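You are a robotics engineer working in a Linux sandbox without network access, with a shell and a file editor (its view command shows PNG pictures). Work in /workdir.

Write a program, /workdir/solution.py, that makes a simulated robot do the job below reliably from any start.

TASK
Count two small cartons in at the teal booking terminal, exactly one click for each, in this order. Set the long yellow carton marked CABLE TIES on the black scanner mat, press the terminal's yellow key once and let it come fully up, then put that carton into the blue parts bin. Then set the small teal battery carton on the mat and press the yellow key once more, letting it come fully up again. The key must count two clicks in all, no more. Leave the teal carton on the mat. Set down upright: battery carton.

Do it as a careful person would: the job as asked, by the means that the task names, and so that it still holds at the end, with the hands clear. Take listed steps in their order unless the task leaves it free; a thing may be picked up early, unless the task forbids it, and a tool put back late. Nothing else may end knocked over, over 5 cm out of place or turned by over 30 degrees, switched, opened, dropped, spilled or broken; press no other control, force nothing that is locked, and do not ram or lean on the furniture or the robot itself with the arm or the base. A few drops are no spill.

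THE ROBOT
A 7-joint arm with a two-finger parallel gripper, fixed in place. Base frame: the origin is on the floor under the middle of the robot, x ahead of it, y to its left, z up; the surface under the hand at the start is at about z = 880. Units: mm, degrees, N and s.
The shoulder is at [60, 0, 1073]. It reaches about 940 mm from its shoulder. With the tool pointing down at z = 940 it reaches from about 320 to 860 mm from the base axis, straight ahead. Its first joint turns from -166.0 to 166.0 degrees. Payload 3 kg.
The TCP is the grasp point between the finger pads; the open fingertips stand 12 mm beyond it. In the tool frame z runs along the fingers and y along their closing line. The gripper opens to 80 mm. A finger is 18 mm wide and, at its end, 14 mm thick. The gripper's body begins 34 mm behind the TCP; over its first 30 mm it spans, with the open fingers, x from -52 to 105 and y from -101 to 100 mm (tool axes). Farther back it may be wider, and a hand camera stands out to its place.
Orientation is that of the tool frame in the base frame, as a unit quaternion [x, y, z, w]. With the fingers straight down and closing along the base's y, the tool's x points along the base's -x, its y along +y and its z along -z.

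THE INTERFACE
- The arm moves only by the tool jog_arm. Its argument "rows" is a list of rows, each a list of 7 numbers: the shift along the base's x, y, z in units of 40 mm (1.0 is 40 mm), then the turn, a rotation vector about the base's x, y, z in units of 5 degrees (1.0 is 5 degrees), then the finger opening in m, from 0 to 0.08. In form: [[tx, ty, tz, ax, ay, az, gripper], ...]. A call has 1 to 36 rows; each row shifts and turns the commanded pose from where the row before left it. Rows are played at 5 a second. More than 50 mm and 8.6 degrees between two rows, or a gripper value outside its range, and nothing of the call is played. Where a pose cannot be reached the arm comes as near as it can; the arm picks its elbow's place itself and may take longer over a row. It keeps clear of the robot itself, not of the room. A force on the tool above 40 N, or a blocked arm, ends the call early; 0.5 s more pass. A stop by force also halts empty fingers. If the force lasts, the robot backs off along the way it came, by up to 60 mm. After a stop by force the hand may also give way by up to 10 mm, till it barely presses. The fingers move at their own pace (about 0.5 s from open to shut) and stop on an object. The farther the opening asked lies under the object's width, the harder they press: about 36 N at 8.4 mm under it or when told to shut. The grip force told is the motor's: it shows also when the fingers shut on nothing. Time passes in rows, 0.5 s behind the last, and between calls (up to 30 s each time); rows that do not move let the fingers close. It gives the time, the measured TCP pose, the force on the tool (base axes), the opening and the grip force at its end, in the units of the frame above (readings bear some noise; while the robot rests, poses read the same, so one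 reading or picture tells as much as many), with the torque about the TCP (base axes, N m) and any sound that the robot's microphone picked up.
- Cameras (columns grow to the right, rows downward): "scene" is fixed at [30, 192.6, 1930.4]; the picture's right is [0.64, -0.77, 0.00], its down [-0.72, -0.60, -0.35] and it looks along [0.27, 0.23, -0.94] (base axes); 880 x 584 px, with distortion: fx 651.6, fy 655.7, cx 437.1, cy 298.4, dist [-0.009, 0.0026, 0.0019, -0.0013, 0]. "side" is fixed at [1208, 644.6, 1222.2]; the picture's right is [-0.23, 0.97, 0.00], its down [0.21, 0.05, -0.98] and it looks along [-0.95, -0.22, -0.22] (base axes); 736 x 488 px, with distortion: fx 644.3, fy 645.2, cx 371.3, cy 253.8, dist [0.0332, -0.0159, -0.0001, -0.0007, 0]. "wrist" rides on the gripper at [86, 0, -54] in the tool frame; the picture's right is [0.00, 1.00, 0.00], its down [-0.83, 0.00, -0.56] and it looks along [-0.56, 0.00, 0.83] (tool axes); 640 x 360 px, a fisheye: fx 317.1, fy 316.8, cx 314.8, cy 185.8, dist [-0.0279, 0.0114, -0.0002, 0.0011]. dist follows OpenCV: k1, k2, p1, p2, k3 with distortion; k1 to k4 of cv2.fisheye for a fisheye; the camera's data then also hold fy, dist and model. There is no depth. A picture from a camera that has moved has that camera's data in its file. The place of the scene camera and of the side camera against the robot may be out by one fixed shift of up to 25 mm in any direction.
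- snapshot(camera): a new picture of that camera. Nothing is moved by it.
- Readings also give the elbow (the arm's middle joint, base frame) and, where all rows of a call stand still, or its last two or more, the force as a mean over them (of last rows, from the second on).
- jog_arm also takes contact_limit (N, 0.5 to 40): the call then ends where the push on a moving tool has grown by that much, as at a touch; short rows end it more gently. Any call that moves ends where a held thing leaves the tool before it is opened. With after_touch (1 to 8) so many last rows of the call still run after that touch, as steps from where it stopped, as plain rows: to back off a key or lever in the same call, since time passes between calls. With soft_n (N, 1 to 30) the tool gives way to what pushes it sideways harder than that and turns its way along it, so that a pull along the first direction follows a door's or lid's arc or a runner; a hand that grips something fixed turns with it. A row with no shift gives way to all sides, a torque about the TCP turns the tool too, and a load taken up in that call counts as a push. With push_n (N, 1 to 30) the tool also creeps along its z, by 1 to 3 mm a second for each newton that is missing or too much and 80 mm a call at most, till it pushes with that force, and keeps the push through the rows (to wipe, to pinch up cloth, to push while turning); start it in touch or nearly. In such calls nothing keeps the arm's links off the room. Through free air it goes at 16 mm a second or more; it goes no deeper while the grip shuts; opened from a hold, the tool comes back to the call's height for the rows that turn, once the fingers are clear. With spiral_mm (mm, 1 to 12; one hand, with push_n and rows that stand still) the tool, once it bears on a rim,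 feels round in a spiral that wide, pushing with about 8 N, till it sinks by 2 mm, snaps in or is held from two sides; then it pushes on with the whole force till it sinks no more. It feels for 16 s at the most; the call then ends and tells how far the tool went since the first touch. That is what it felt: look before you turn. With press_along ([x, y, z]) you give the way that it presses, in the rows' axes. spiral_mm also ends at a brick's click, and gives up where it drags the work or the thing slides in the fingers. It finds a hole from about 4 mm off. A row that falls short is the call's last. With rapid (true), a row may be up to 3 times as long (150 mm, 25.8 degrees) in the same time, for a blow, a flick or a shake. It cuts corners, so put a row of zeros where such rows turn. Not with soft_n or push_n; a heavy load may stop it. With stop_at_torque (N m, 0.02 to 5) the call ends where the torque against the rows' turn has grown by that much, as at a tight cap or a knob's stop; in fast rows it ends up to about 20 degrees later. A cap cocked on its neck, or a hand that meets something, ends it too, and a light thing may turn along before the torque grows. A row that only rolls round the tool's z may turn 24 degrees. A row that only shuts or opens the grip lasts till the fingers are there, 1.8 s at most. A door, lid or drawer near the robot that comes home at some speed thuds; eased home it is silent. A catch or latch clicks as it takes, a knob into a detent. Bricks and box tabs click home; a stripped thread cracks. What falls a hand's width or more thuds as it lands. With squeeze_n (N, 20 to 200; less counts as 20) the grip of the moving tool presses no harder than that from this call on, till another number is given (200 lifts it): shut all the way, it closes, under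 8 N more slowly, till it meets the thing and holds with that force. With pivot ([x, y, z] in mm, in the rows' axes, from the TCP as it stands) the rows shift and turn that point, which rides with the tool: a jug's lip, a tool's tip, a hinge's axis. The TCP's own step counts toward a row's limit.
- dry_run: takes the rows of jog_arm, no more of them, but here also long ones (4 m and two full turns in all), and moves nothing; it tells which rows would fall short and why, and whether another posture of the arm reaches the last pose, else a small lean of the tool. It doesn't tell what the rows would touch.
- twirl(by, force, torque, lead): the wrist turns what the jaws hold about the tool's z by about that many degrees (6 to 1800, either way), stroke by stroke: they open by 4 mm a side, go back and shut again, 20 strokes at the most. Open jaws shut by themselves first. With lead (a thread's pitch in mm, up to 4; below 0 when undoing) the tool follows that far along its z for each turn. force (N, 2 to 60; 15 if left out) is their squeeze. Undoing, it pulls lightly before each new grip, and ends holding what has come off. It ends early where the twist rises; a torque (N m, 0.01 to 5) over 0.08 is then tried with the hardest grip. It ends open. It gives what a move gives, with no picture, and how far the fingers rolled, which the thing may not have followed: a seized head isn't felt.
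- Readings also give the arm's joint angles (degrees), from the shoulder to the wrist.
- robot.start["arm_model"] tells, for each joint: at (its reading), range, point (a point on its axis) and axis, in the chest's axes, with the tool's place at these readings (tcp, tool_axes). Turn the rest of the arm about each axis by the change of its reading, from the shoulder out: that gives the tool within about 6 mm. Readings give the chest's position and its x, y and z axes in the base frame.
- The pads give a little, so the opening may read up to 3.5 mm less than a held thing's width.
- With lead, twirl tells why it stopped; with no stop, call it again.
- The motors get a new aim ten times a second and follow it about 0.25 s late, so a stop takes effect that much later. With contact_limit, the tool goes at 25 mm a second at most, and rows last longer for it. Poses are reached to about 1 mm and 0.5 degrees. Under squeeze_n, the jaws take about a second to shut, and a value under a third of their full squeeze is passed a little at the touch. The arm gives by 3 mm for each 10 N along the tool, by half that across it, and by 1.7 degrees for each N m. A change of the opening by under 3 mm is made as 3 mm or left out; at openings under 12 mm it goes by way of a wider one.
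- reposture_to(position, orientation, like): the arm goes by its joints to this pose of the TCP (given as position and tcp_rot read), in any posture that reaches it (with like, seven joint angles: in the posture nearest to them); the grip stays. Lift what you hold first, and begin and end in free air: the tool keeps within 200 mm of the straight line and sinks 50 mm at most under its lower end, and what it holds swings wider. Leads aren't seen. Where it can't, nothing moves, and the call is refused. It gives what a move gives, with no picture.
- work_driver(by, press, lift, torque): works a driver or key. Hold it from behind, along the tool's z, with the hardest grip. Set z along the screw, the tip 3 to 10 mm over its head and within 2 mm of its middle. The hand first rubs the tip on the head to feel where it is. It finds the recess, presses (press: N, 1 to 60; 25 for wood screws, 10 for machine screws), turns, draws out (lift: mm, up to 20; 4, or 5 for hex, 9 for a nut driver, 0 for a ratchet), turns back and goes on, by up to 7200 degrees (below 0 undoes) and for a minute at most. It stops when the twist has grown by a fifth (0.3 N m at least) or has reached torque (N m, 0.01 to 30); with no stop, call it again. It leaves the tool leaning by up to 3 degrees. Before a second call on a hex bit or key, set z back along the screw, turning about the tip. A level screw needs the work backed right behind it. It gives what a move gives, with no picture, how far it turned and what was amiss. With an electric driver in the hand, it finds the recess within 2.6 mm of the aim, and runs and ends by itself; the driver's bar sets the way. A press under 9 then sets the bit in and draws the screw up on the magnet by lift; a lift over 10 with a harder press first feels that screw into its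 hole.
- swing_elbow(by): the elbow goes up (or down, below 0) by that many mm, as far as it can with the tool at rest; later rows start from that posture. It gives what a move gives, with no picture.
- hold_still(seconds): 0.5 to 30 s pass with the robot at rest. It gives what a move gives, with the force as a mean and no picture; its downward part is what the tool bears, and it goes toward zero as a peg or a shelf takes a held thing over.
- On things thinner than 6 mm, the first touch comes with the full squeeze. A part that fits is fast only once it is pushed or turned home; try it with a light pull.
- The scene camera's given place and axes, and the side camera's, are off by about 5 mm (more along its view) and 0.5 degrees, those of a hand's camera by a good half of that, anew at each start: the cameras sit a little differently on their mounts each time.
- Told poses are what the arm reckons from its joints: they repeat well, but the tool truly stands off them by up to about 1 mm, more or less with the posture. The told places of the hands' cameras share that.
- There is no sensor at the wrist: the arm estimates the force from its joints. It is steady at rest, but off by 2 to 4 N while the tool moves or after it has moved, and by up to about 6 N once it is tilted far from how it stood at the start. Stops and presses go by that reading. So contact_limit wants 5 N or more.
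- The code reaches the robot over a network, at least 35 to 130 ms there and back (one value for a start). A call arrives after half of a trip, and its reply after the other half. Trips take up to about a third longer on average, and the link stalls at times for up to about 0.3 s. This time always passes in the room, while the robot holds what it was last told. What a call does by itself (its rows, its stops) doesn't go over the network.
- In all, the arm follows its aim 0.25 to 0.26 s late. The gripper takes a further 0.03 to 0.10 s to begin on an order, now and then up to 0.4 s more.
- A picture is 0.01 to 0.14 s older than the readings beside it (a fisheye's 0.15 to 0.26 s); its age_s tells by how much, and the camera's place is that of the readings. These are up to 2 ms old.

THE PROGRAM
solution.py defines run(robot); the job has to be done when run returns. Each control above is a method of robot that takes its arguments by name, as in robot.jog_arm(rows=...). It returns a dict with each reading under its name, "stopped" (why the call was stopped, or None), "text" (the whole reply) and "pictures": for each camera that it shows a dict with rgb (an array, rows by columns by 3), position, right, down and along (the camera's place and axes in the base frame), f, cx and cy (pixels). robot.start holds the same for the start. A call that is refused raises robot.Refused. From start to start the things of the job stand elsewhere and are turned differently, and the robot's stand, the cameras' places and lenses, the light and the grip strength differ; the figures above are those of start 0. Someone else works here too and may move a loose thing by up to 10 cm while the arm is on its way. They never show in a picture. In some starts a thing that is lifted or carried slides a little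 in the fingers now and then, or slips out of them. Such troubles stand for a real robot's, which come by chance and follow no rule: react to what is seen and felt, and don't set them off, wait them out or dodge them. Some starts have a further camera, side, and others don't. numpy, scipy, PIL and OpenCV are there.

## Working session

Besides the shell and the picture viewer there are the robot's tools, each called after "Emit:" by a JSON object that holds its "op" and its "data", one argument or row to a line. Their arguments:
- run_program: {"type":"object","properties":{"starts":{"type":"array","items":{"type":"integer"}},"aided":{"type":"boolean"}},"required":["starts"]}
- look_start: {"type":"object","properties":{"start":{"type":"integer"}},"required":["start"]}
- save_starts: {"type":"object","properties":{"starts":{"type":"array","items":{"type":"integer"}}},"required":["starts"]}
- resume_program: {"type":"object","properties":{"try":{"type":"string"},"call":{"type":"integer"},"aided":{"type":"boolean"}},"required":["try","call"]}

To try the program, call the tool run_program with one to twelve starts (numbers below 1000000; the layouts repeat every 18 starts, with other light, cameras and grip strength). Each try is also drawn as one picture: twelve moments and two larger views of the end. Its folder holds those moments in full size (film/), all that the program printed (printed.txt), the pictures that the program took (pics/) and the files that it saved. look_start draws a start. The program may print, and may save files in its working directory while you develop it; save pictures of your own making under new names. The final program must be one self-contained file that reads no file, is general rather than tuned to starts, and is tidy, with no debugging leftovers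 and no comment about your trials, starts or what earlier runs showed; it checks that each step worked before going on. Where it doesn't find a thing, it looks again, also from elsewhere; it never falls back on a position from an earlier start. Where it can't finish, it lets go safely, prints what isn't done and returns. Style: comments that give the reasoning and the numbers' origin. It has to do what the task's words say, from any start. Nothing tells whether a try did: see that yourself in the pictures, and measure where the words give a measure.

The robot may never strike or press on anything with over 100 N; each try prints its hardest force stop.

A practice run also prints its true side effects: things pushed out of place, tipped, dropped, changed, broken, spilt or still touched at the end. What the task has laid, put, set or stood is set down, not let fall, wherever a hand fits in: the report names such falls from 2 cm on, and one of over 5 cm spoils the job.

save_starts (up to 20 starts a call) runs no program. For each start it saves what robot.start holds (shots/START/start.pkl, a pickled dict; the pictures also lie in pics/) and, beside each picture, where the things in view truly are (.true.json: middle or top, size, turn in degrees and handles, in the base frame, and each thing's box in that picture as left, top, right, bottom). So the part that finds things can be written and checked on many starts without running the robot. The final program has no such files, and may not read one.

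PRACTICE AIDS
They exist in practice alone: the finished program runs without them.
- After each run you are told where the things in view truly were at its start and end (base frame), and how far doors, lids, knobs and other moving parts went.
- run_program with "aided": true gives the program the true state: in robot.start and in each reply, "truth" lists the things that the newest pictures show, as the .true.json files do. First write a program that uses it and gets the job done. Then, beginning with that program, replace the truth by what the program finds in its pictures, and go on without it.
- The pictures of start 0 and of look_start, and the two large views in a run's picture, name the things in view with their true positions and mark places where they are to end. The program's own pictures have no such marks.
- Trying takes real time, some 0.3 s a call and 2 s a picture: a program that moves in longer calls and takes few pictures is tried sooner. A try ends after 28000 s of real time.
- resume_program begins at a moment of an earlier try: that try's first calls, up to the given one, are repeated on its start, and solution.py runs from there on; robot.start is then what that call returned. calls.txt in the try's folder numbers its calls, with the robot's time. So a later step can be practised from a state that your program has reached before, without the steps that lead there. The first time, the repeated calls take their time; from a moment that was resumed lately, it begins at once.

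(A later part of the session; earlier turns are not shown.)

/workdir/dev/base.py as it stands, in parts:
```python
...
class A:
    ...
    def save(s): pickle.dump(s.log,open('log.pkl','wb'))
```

Emit:
{"op": "run_program", "data": {
  "starts": [4000,4001,4002,4003,4004,4005,4006,4007,4008,4009,4010,4011]
}}

```text
start 4000: the program ran to its end; ended at 148 s after 121 calls; force stops 0; side effects: none; picture: runs/051_start4000/film.png
truly, at the start (base frame, mm): cable tie box middle [130.0, 409.0, 900.0], turned 114.0 degrees; scanner mat top [320.0, 628.0, 884.0], turned 0.0 degrees; booking terminal scan key middle [90.0, 710.0, 938.0], slid to -0.0 (shut 0.0, open 3.0); parts bin middle [600.0, 590.0, 920.0], turned 180.0 degrees; battery box middle [359.0, 348.0, 907.0], turned 88.0 degrees
truly, at the end (base frame, mm): cable tie box middle [600.0, 587.0, 933.0], turned 90.0 degrees; scanner mat top [320.0, 628.0, 884.0], turned 0.0 degrees; booking terminal scan key middle [90.0, 710.0, 938.0], slid to -0.0 (shut 0.0, open 3.0); parts bin middle [600.0, 590.0, 920.0], turned 180.0 degrees; battery box middle [320.0, 579.0, 911.0], turned 60.0 degrees; tagged direct box middle [-100.0, 428.0, 905.0], turned 0.0 degrees; booking terminal mode dial middle [-10.0, 712.0, 947.0], turned to 0.0 degrees (shut 0.0, open 100.0)
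truly, parts that move: booking terminal scan key slides from 0 (shut) to 3 (open) mm: -0 at the start, -0 to 3 on the way, -0 at the end; booking terminal mode dial turns from 0 (shut) to 100 (open) degrees: 0 at the start, 0 to 0 on the way, 0 at the end; booking terminal power switch turns from 0 (shut) to 50 (open) degrees: 50 at the start, 50 to 50 on the way, 50 at the end
The fingers have lost the CABLE TIES carton.
Counted in with one click: the CABLE TIES carton.
Counted in with one click: the battery carton.

start 4001: the program ran to its end; ended at 155 s after 122 calls; force stops 0; side effects: none; picture: runs/051_start4001/film.png
truly, at the start (base frame, mm): cable tie box middle [215.0, 438.0, 900.0], turned 26.0 degrees; scanner mat top [270.0, 678.0, 884.0], turned 0.0 degrees; booking terminal scan key middle [40.0, 760.0, 938.0], slid to -0.0 (shut 0.0, open 3.0); parts bin middle [550.0, 640.0, 920.0], turned 180.0 degrees; battery box middle [57.0, 540.0, 907.0], turned -56.0 degrees; marker pen middle [480.0, 438.0, 889.0], turned 70.0 degrees
truly, at the end (base frame, mm): cable tie box middle [550.0, 623.0, 933.0], turned 90.0 degrees; scanner mat top [270.0, 678.0, 884.0], turned 0.0 degrees; booking terminal scan key middle [40.0, 760.0, 938.0], slid to -0.0 (shut 0.0, open 3.0); parts bin middle [550.0, 640.0, 920.0], turned 180.0 degrees; battery box middle [270.0, 626.0, 911.0], turned -105.0 degrees; tagged direct box middle [-150.0, 478.0, 905.0], turned 0.0 degrees
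truly, parts that move: booking terminal scan key slides from 0 (shut) to 3 (open) mm: -0 at the start, -0 to 3 on the way, -0 at the end; booking terminal mode dial turns from 0 (shut) to 100 (open) degrees: 0 at the start, 0 to 0 on the way, 0 at the end; booking terminal power switch turns from 0 (shut) to 50 (open) degrees: 50 at the start, 50 to 50 on the way, 50 at the end
The fingers have lost the CABLE TIES carton.
Counted in with one click: the CABLE TIES carton.
Counted in with one click: the battery carton.

start 4002: the program ran to its end; ended at 130 s after 100 calls; force stops 0; side effects: none; picture: runs/051_start4002/film.png
truly, at the start (base frame, mm): cable tie box middle [190.0, 417.0, 900.0], turned -168.0 degrees; scanner mat top [420.0, 678.0, 884.0], turned 0.0 degrees; booking terminal scan key middle [190.0, 760.0, 938.0], slid to -0.0 (shut 0.0, open 3.0); parts bin middle [700.0, 640.0, 920.0], turned 180.0 degrees; battery box middle [342.0, 486.0, 907.0], turned -111.0 degrees; marker pen middle [630.0, 438.0, 889.0], turned 70.0 degrees
truly, at the end (base frame, mm): cable tie box middle [703.0, 625.0, 933.0], turned -96.0 degrees; scanner mat top [420.0, 678.0, 884.0], turned 0.0 degrees; booking terminal scan key middle [190.0, 760.0, 938.0], slid to -0.0 (shut 0.0, open 3.0); parts bin middle [699.0, 639.0, 920.0], turned 180.0 degrees; battery box middle [419.0, 626.0, 911.0], turned -120.0 degrees; tagged direct box middle [0.0, 478.0, 905.0], turned 0.0 degrees
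truly, parts that move: booking terminal scan key slides from 0 (shut) to 3 (open) mm: -0 at the start, -0 to 3 on the way, -0 at the end; booking terminal mode dial turns from 0 (shut) to 100 (open) degrees: 0 at the start, 0 to 0 on the way, 0 at the end; booking terminal power switch turns from 0 (shut) to 50 (open) degrees: 50 at the start, 50 to 50 on the way, 50 at the end
Counted in with one click: the CABLE TIES carton.
Counted in with one click: the battery carton.

start 4003: the program ran to its end; ended at 139 s after 104 calls; force stops 0; side effects: none; picture: runs/051_start4003/film.png
truly, at the start (base frame, mm): cable tie box middle [346.0, 205.0, 900.0], turned 135.0 degrees; scanner mat top [670.0, 218.0, 884.0], turned -45.0 degrees; booking terminal scan key middle [566.0, 438.0, 938.0], slid to -0.0 (shut 0.0, open 3.0); parts bin middle [842.0, -7.0, 920.0], turned 135.0 degrees; battery box middle [467.0, 71.0, 907.0], turned 135.0 degrees; booking terminal power switch middle [436.0, 577.0, 955.0], turned to 50.0 degrees (shut 0.0, open 50.0); tagged direct box middle [232.0, 373.0, 905.0], turned -45.0 degrees; booking terminal mode dial middle [496.0, 510.0, 947.0], turned to 0.0 degrees (shut 0.0, open 100.0); tagged network switch middle [83.0, 550.0, 895.0], turned -40.0 degrees
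truly, at the end (base frame, mm): cable tie box middle [836.0, -12.0, 933.0], turned 45.0 degrees; scanner mat top [670.0, 218.0, 884.0], turned -45.0 degrees; booking terminal scan key middle [566.0, 438.0, 938.0], slid to -0.0 (shut 0.0, open 3.0); parts bin middle [842.0, -7.0, 920.0], turned 135.0 degrees; battery box middle [633.0, 182.0, 911.0], turned -165.0 degrees; tagged direct box middle [232.0, 373.0, 905.0], turned -45.0 degrees; booking terminal mode dial middle [496.0, 510.0, 947.0], turned to 0.0 degrees (shut 0.0, open 100.0); booking terminal power switch middle [436.0, 577.0, 955.0], turned to 50.0 degrees (shut 0.0, open 50.0)
truly, parts that move: booking terminal scan key slides from 0 (shut) to 3 (open) mm: -0 at the start, -0 to 3 on the way, -0 at the end; booking terminal power switch turns from 0 (shut) to 50 (open) degrees: 50 at the start, 50 to 50 on the way, 50 at the end; booking terminal mode dial turns from 0 (shut) to 100 (open) degrees: 0 at the start, 0 to 0 on the way, 0 at the end
Counted in with one click: the CABLE TIES carton.
Counted in with one click: the battery carton.

start 4004: the program ran to its end; ended at 132 s after 100 calls; force stops 0; side effects: none; picture: runs/051_start4004/film.png
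truly, at the start (base frame, mm): cable tie box middle [108.0, 437.0, 900.0], turned -17.0 degrees; scanner mat top [370.0, 578.0, 884.0], turned 0.0 degrees; booking terminal scan key middle [140.0, 660.0, 938.0], slid to -0.0 (shut 0.0, open 3.0); parts bin middle [650.0, 540.0, 920.0], turned 180.0 degrees; battery box middle [410.0, 309.0, 907.0], turned 70.0 degrees; tagged direct box middle [-50.0, 378.0, 905.0], turned 0.0 degrees; booking terminal power switch middle [-50.0, 667.0, 955.0], turned to 50.0 degrees (shut 0.0, open 50.0); booking terminal mode dial middle [40.0, 662.0, 947.0], turned to 0.0 degrees (shut 0.0, open 100.0); tagged network switch middle [-280.0, 398.0, 895.0], turned 5.0 degrees
truly, at the end (base frame, mm): cable tie box middle [649.0, 534.0, 933.0], turned -89.0 degrees; scanner mat top [370.0, 578.0, 884.0], turned 0.0 degrees; booking terminal scan key middle [140.0, 660.0, 938.0], slid to -0.0 (shut 0.0, open 3.0); parts bin middle [650.0, 540.0, 920.0], turned 180.0 degrees; battery box middle [369.0, 528.0, 911.0], turned 60.0 degrees; tagged direct box middle [-50.0, 378.0, 905.0], turned 0.0 degrees; booking terminal mode dial middle [40.0, 662.0, 947.0], turned to 0.0 degrees (shut 0.0, open 100.0); booking terminal power switch middle [-50.0, 667.0, 955.0], turned to 50.0 degrees (shut 0.0, open 50.0)
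truly, parts that move: booking terminal scan key slides from 0 (shut) to 3 (open) mm: -0 at the start, -0 to 3 on the way, -0 at the end; booking terminal power switch turns from 0 (shut) to 50 (open) degrees: 50 at the start, 50 to 50 on the way, 50 at the end; booking terminal mode dial turns from 0 (shut) to 100 (open) degrees: 0 at the start, 0 to 0 on the way, 0 at the end
Counted in with one click: the CABLE TIES carton.
Counted in with one click: the battery carton.

start 4005: the program ran to its end; ended at 133 s after 100 calls; force stops 0; side effects: none; picture: runs/051_start4005/film.png
truly, at the start (base frame, mm): cable tie box middle [431.0, 195.0, 900.0], turned 56.0 degrees; scanner mat top [741.0, 147.0, 884.0], turned -45.0 degrees; booking terminal scan key middle [636.0, 368.0, 938.0], slid to -0.0 (shut 0.0, open 3.0); parts bin middle [912.0, -78.0, 920.0], turned 135.0 degrees; battery box middle [655.0, -38.0, 907.0], turned -111.0 degrees
truly, at the end (base frame, mm): cable tie box middle [907.0, -82.0, 933.0], turned 45.0 degrees; scanner mat top [741.0, 147.0, 884.0], turned -45.0 degrees; booking terminal scan key middle [636.0, 368.0, 938.0], slid to -0.0 (shut 0.0, open 3.0); parts bin middle [912.0, -78.0, 920.0], turned 135.0 degrees; battery box middle [706.0, 113.0, 911.0], turned -165.0 degrees; tagged direct box middle [303.0, 303.0, 905.0], turned -45.0 degrees; booking terminal mode dial middle [567.0, 440.0, 947.0], turned to 0.0 degrees (shut 0.0, open 100.0); booking terminal power switch middle [507.0, 507.0, 955.0], turned to 50.0 degrees (shut 0.0, open 50.0)
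truly, parts that move: booking terminal scan key slides from 0 (shut) to 3 (open) mm: -0 at the start, -0 to 3 on the way, -0 at the end; booking terminal mode dial turns from 0 (shut) to 100 (open) degrees: 0 at the start, 0 to 0 on the way, 0 at the end; booking terminal power switch turns from 0 (shut) to 50 (open) degrees: 50 at the start, 50 to 50 on the way, 50 at the end
Counted in with one click: the CABLE TIES carton.
Counted in with one click: the battery carton.

start 4006: the program ran to its end; ended at 139 s after 100 calls; force stops 0; side effects: none; picture: runs/051_start4006/film.png
truly, at the start (base frame, mm): cable tie box middle [73.0, 466.0, 900.0], turned -58.0 degrees; scanner mat top [370.0, 628.0, 884.0], turned 0.0 degrees; booking terminal scan key middle [140.0, 710.0, 938.0], slid to -0.0 (shut 0.0, open 3.0); parts bin middle [650.0, 590.0, 920.0], turned 180.0 degrees; battery box middle [214.0, 329.0, 907.0], turned 19.0 degrees; tagged direct box middle [-50.0, 428.0, 905.0], turned 0.0 degrees; booking terminal power switch middle [-50.0, 717.0, 955.0], turned to 50.0 degrees (shut 0.0, open 50.0); tagged network switch middle [-280.0, 448.0, 895.0], turned 5.0 degrees; booking terminal mode dial middle [40.0, 712.0, 947.0], turned to 0.0 degrees (shut 0.0, open 100.0)
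truly, at the end (base frame, mm): cable tie box middle [650.0, 591.0, 933.0], turned -90.0 degrees; scanner mat top [370.0, 628.0, 884.0], turned 0.0 degrees; booking terminal scan key middle [140.0, 710.0, 938.0], slid to -0.0 (shut 0.0, open 3.0); parts bin middle [650.0, 590.0, 920.0], turned 180.0 degrees; battery box middle [369.0, 578.0, 911.0], turned 60.0 degrees; tagged direct box middle [-50.0, 428.0, 905.0], turned 0.0 degrees; booking terminal mode dial middle [40.0, 712.0, 947.0], turned to 0.0 degrees (shut 0.0, open 100.0)
truly, parts that move: booking terminal scan key slides from 0 (shut) to 3 (open) mm: -0 at the start, -0 to 3 on the way, -0 at the end; booking terminal power switch turns from 0 (shut) to 50 (open) degrees: 50 at the start, 50 to 50 on the way, 50 at the end; booking terminal mode dial turns from 0 (shut) to 100 (open) degrees: 0 at the start, 0 to 0 on the way, 0 at the end
Counted in with one click: the CABLE TIES carton.
Counted in with one click: the battery carton.

start 4007: the program ran to its end; ended at 135 s after 100 calls; force stops 0; side effects: none; picture: runs/051_start4007/film.png
truly, at the start (base frame, mm): cable tie box middle [216.0, 772.0, 900.0], turned -2.0 degrees; scanner mat top [423.0, 607.0, 884.0], turned -45.0 degrees; booking terminal scan key middle [318.0, 827.0, 938.0], slid to -0.0 (shut 0.0, open 3.0); parts bin middle [594.0, 382.0, 920.0], turned 135.0 degrees; battery box middle [169.0, 493.0, 907.0], turned -42.0 degrees; marker pen middle [402.0, 289.0, 889.0], turned 25.0 degrees; box of fuses middle [573.0, 361.0, 898.0], turned 130.0 degrees; job card middle [578.0, 225.0, 880.0], turned -45.0 degrees; box of fuses middle [615.0, 403.0, 898.0], turned 128.0 degrees
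truly, at the end (base frame, mm): cable tie box middle [594.0, 382.0, 933.0], turned -135.0 degrees; scanner mat top [423.0, 607.0, 884.0], turned -45.0 degrees; booking terminal scan key middle [318.0, 827.0, 938.0], slid to -0.0 (shut 0.0, open 3.0); parts bin middle [594.0, 382.0, 920.0], turned 135.0 degrees; battery box middle [386.0, 570.0, 911.0], turned -120.0 degrees; marker pen middle [402.0, 289.0, 889.0], turned 25.0 degrees
truly, parts that move: booking terminal scan key slides from 0 (shut) to 3 (open) mm: -0 at the start, -0 to 3 on the way, -0 at the end; booking terminal mode dial turns from 0 (shut) to 100 (open) degrees: 0 at the start, 0 to 0 on the way, 0 at the end; booking terminal power switch turns from 0 (shut) to 50 (open) degrees: 50 at the start, 50 to 50 on the way, 50 at the end
Counted in with one click: the CABLE TIES carton.
Counted in with one click: the battery carton.

start 4008: the program ran to its end; ended at 140 s after 101 calls; force stops 0; side effects: none; picture: runs/051_start4008/film.png
truly, at the start (base frame, mm): cable tie box middle [122.0, 474.0, 900.0], turned -50.0 degrees; scanner mat top [420.0, 578.0, 884.0], turned 0.0 degrees; booking terminal scan key middle [190.0, 660.0, 938.0], slid to -0.0 (shut 0.0, open 3.0); parts bin middle [700.0, 540.0, 920.0], turned 180.0 degrees; battery box middle [269.0, 310.0, 907.0], turned -71.0 degrees; booking terminal mode dial middle [90.0, 662.0, 947.0], turned to 0.0 degrees (shut 0.0, open 100.0); booking terminal power switch middle [0.0, 667.0, 955.0], turned to 50.0 degrees (shut 0.0, open 50.0); tagged direct box middle [0.0, 378.0, 905.0], turned 0.0 degrees
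truly, at the end (base frame, mm): cable tie box middle [700.0, 536.0, 933.0], turned -90.0 degrees; scanner mat top [420.0, 578.0, 884.0], turned 0.0 degrees; booking terminal scan key middle [190.0, 660.0, 938.0], slid to -0.0 (shut 0.0, open 3.0); parts bin middle [700.0, 540.0, 920.0], turned 180.0 degrees; battery box middle [419.0, 529.0, 911.0], turned -120.0 degrees; tagged direct box middle [0.0, 378.0, 905.0], turned 0.0 degrees
truly, parts that move: booking terminal scan key slides from 0 (shut) to 3 (open) mm: -0 at the start, -0 to 3 on the way, -0 at the end; booking terminal mode dial turns from 0 (shut) to 100 (open) degrees: 0 at the start, 0 to 0 on the way, 0 at the end; booking terminal power switch turns from 0 (shut) to 50 (open) degrees: 50 at the start, 50 to 50 on the way, 50 at the end
Counted in with one click: the CABLE TIES carton.
Counted in with one click: the battery carton.

start 4009: the program ran to its end; ended at 140 s after 100 calls; force stops 0; side effects: none; picture: runs/051_start4009/film.png
truly, at the start (base frame, mm): cable tie box middle [587.0, -116.0, 900.0], turned 35.0 degrees; scanner mat top [678.0, -320.0, 884.0], turned -90.0 degrees; booking terminal scan key middle [760.0, -90.0, 938.0], slid to -0.0 (shut 0.0, open 3.0); parts bin middle [640.0, -600.0, 920.0], turned 90.0 degrees; battery box middle [402.0, -300.0, 907.0], turned 129.0 degrees; tagged direct box middle [478.0, 100.0, 905.0], turned -90.0 degrees
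truly, at the end (base frame, mm): cable tie box middle [641.0, -600.0, 933.0], turned 0.0 degrees; scanner mat top [678.0, -320.0, 884.0], turned -90.0 degrees; booking terminal scan key middle [760.0, -90.0, 938.0], slid to -0.0 (shut 0.0, open 3.0); parts bin middle [640.0, -600.0, 920.0], turned 90.0 degrees; battery box middle [629.0, -320.0, 911.0], turned 150.0 degrees; tagged direct box middle [478.0, 100.0, 905.0], turned -90.0 degrees; booking terminal mode dial middle [762.0, 10.0, 947.0], turned to 0.0 degrees (shut 0.0, open 100.0)
truly, parts that move: booking terminal scan key slides from 0 (shut) to 3 (open) mm: -0 at the start, -0 to 3 on the way, -0 at the end; booking terminal mode dial turns from 0 (shut) to 100 (open) degrees: 0 at the start, 0 to 0 on the way, 0 at the end; booking terminal power switch turns from 0 (shut) to 50 (open) degrees: 50 at the start, 50 to 50 on the way, 50 at the end
Counted in with one click: the CABLE TIES carton.
Counted in with one click: the battery carton.

start 4010: the program ran to its end; ended at 137 s after 100 calls; force stops 0; side effects: none; picture: runs/051_start4010/film.png
truly, at the start (base frame, mm): cable tie box middle [119.0, 504.0, 900.0], turned -76.0 degrees; scanner mat top [320.0, 678.0, 884.0], turned 0.0 degrees; booking terminal scan key middle [90.0, 760.0, 938.0], slid to -0.0 (shut 0.0, open 3.0); parts bin middle [600.0, 640.0, 920.0], turned 180.0 degrees; battery box middle [311.0, 400.0, 907.0], turned 157.0 degrees; tagged direct box middle [-100.0, 478.0, 905.0], turned 0.0 degrees; booking terminal mode dial middle [-10.0, 762.0, 947.0], turned to 0.0 degrees (shut 0.0, open 100.0); booking terminal power switch middle [-100.0, 767.0, 955.0], turned to 50.0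 degrees (shut 0.0, open 50.0)
truly, at the end (base frame, mm): cable tie box middle [600.0, 640.0, 933.0], turned -90.0 degrees; scanner mat top [320.0, 678.0, 884.0], turned 0.0 degrees; booking terminal scan key middle [90.0, 760.0, 938.0], slid to -0.0 (shut 0.0, open 3.0); parts bin middle [600.0, 640.0, 920.0], turned 180.0 degrees; battery box middle [319.0, 627.0, 911.0], turned 60.0 degrees; tagged direct box middle [-100.0, 478.0, 905.0], turned 0.0 degrees
truly, parts that move: booking terminal scan key slides from 0 (shut) to 3 (open) mm: -0 at the start, -0 to 3 on the way, -0 at the end; booking terminal mode dial turns from 0 (shut) to 100 (open) degrees: 0 at the start, 0 to 0 on the way, 0 at the end; booking terminal power switch turns from 0 (shut) to 50 (open) degrees: 50 at the start, 50 to 50 on the way, 50 at the end
Counted in with one click: the CABLE TIES carton.
Counted in with one click: the battery carton.

start 4011: the program ran to its end; ended at 136 s after 101 calls; force stops 0; side effects: none; picture: runs/051_start4011/film.png
truly, at the start (base frame, mm): cable tie box middle [459.0, -88.0, 900.0], turned -138.0 degrees; scanner mat top [628.0, -320.0, 884.0], turned -90.0 degrees; booking terminal scan key middle [710.0, -90.0, 938.0], slid to -0.0 (shut 0.0, open 3.0); parts bin middle [590.0, -600.0, 920.0], turned 90.0 degrees; battery box middle [339.0, -153.0, 907.0], turned 58.0 degrees; tagged direct box middle [428.0, 100.0, 905.0], turned -90.0 degrees
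truly, at the end (base frame, mm): cable tie box middle [592.0, -599.0, 933.0], turned -180.0 degrees; scanner mat top [628.0, -320.0, 884.0], turned -90.0 degrees; booking terminal scan key middle [710.0, -90.0, 938.0], slid to -0.0 (shut 0.0, open 3.0); parts bin middle [590.0, -600.0, 920.0], turned 90.0 degrees; battery box middle [578.0, -352.0, 911.0], turned -46.0 degrees; tagged direct box middle [428.0, 100.0, 905.0], turned -90.0 degrees; booking terminal mode dial middle [712.0, 10.0, 947.0], turned to 0.0 degrees (shut 0.0, open 100.0); booking terminal power switch middle [717.0, 100.0, 955.0], turned to 50.0 degrees (shut 0.0, open 50.0)
truly, parts that move: booking terminal scan key slides from 0 (shut) to 3 (open) mm: -0 at the start, -0 to 3 on the way, -0 at the end; booking terminal mode dial turns from 0 (shut) to 100 (open) degrees: 0 at the start, 0 to 0 on the way, 0 at the end; booking terminal power switch turns from 0 (shut) to 50 (open) degrees: 50 at the start, 50 to 50 on the way, 50 at the end
Counted in with one click: the CABLE TIES carton.
Counted in with one click: the battery carton.
```

```bash
cd /workdir && cp solution.py dev/final_051.py && cmp solution.py runs/051_start4011/solution.py && python3 -c "
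from PIL import Image, ImageDraw
import glob
ds=sorted(glob.glob('runs/051_*'))
M=Image.new('RGB',(4*480,3*319))
for i,d in enumerate(ds):
    f=sorted(glob.glob(d+'/film/*.png'))[-1]
    im=Image.open(f).convert('RGB').resize((480,319))
    ImageDraw.Draw(im).text((4,4),d[-4:],fill=(255,0,0))
    M.paste(im,((i%4)*480,(i//4)*319))
M.save('dev/ends_051.png')
" && echo ok
```

```text
ok
```

View /workdir/dev/ends_051.png

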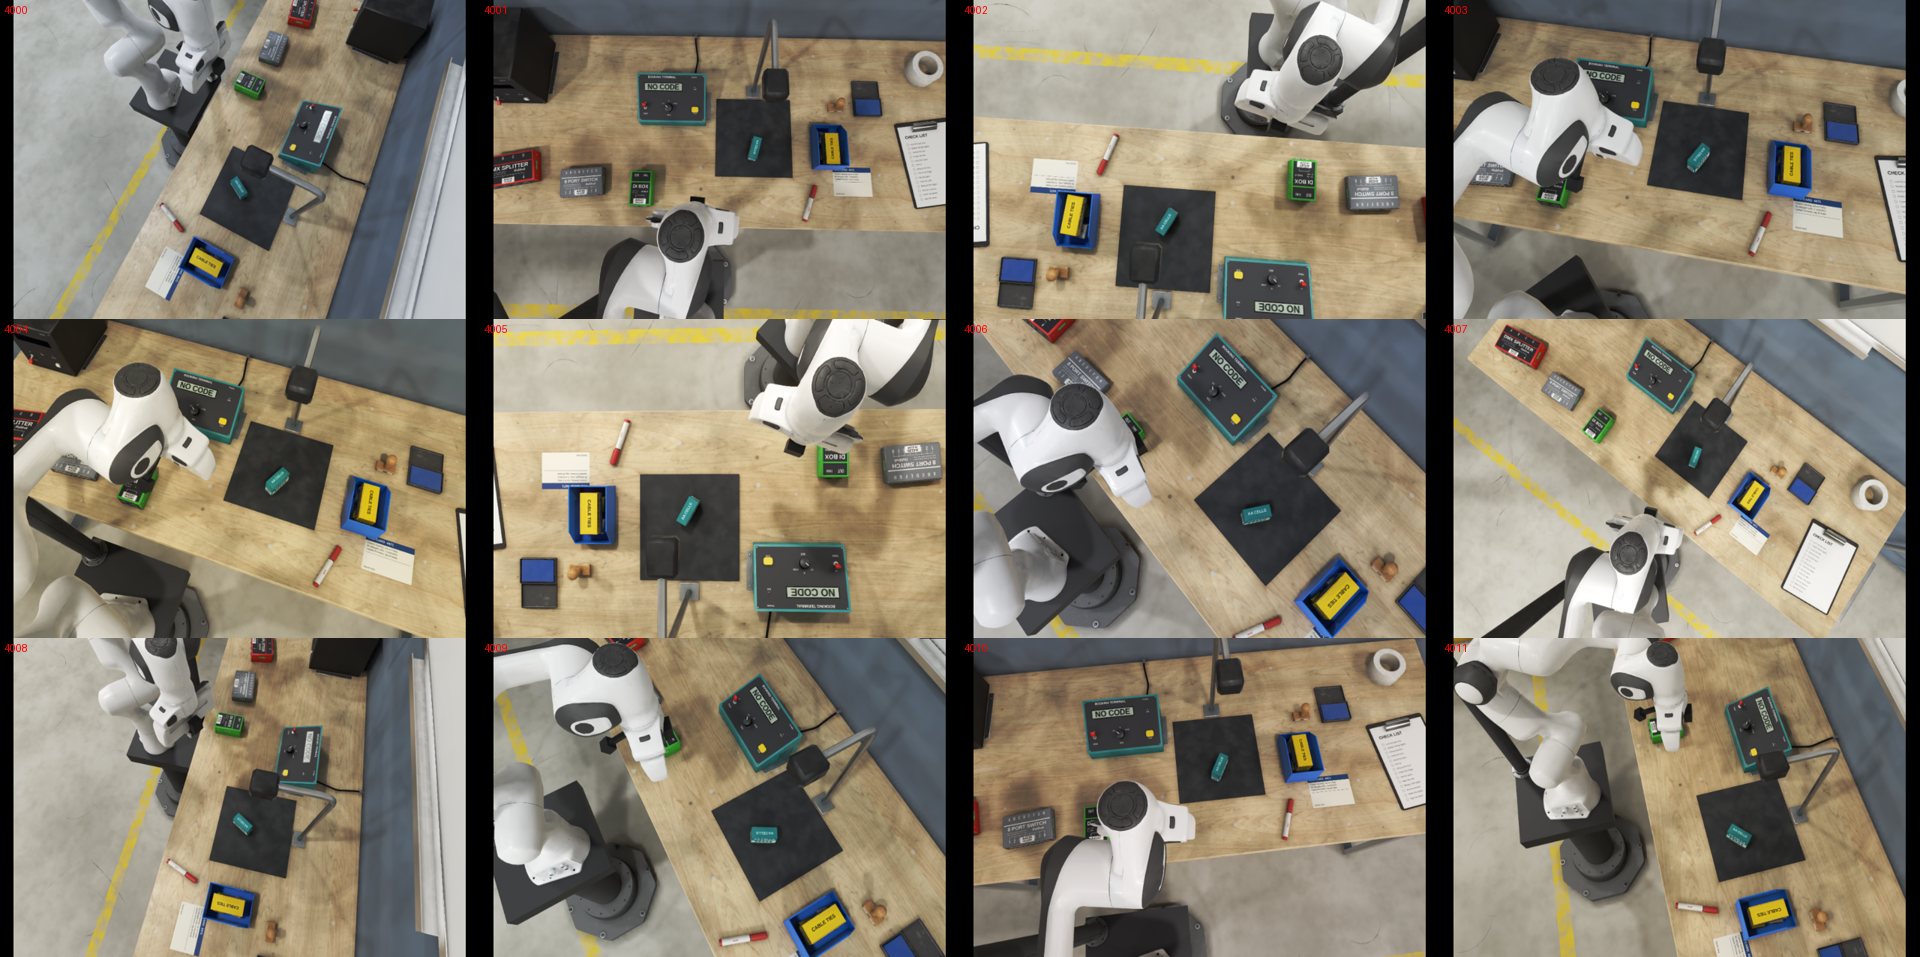

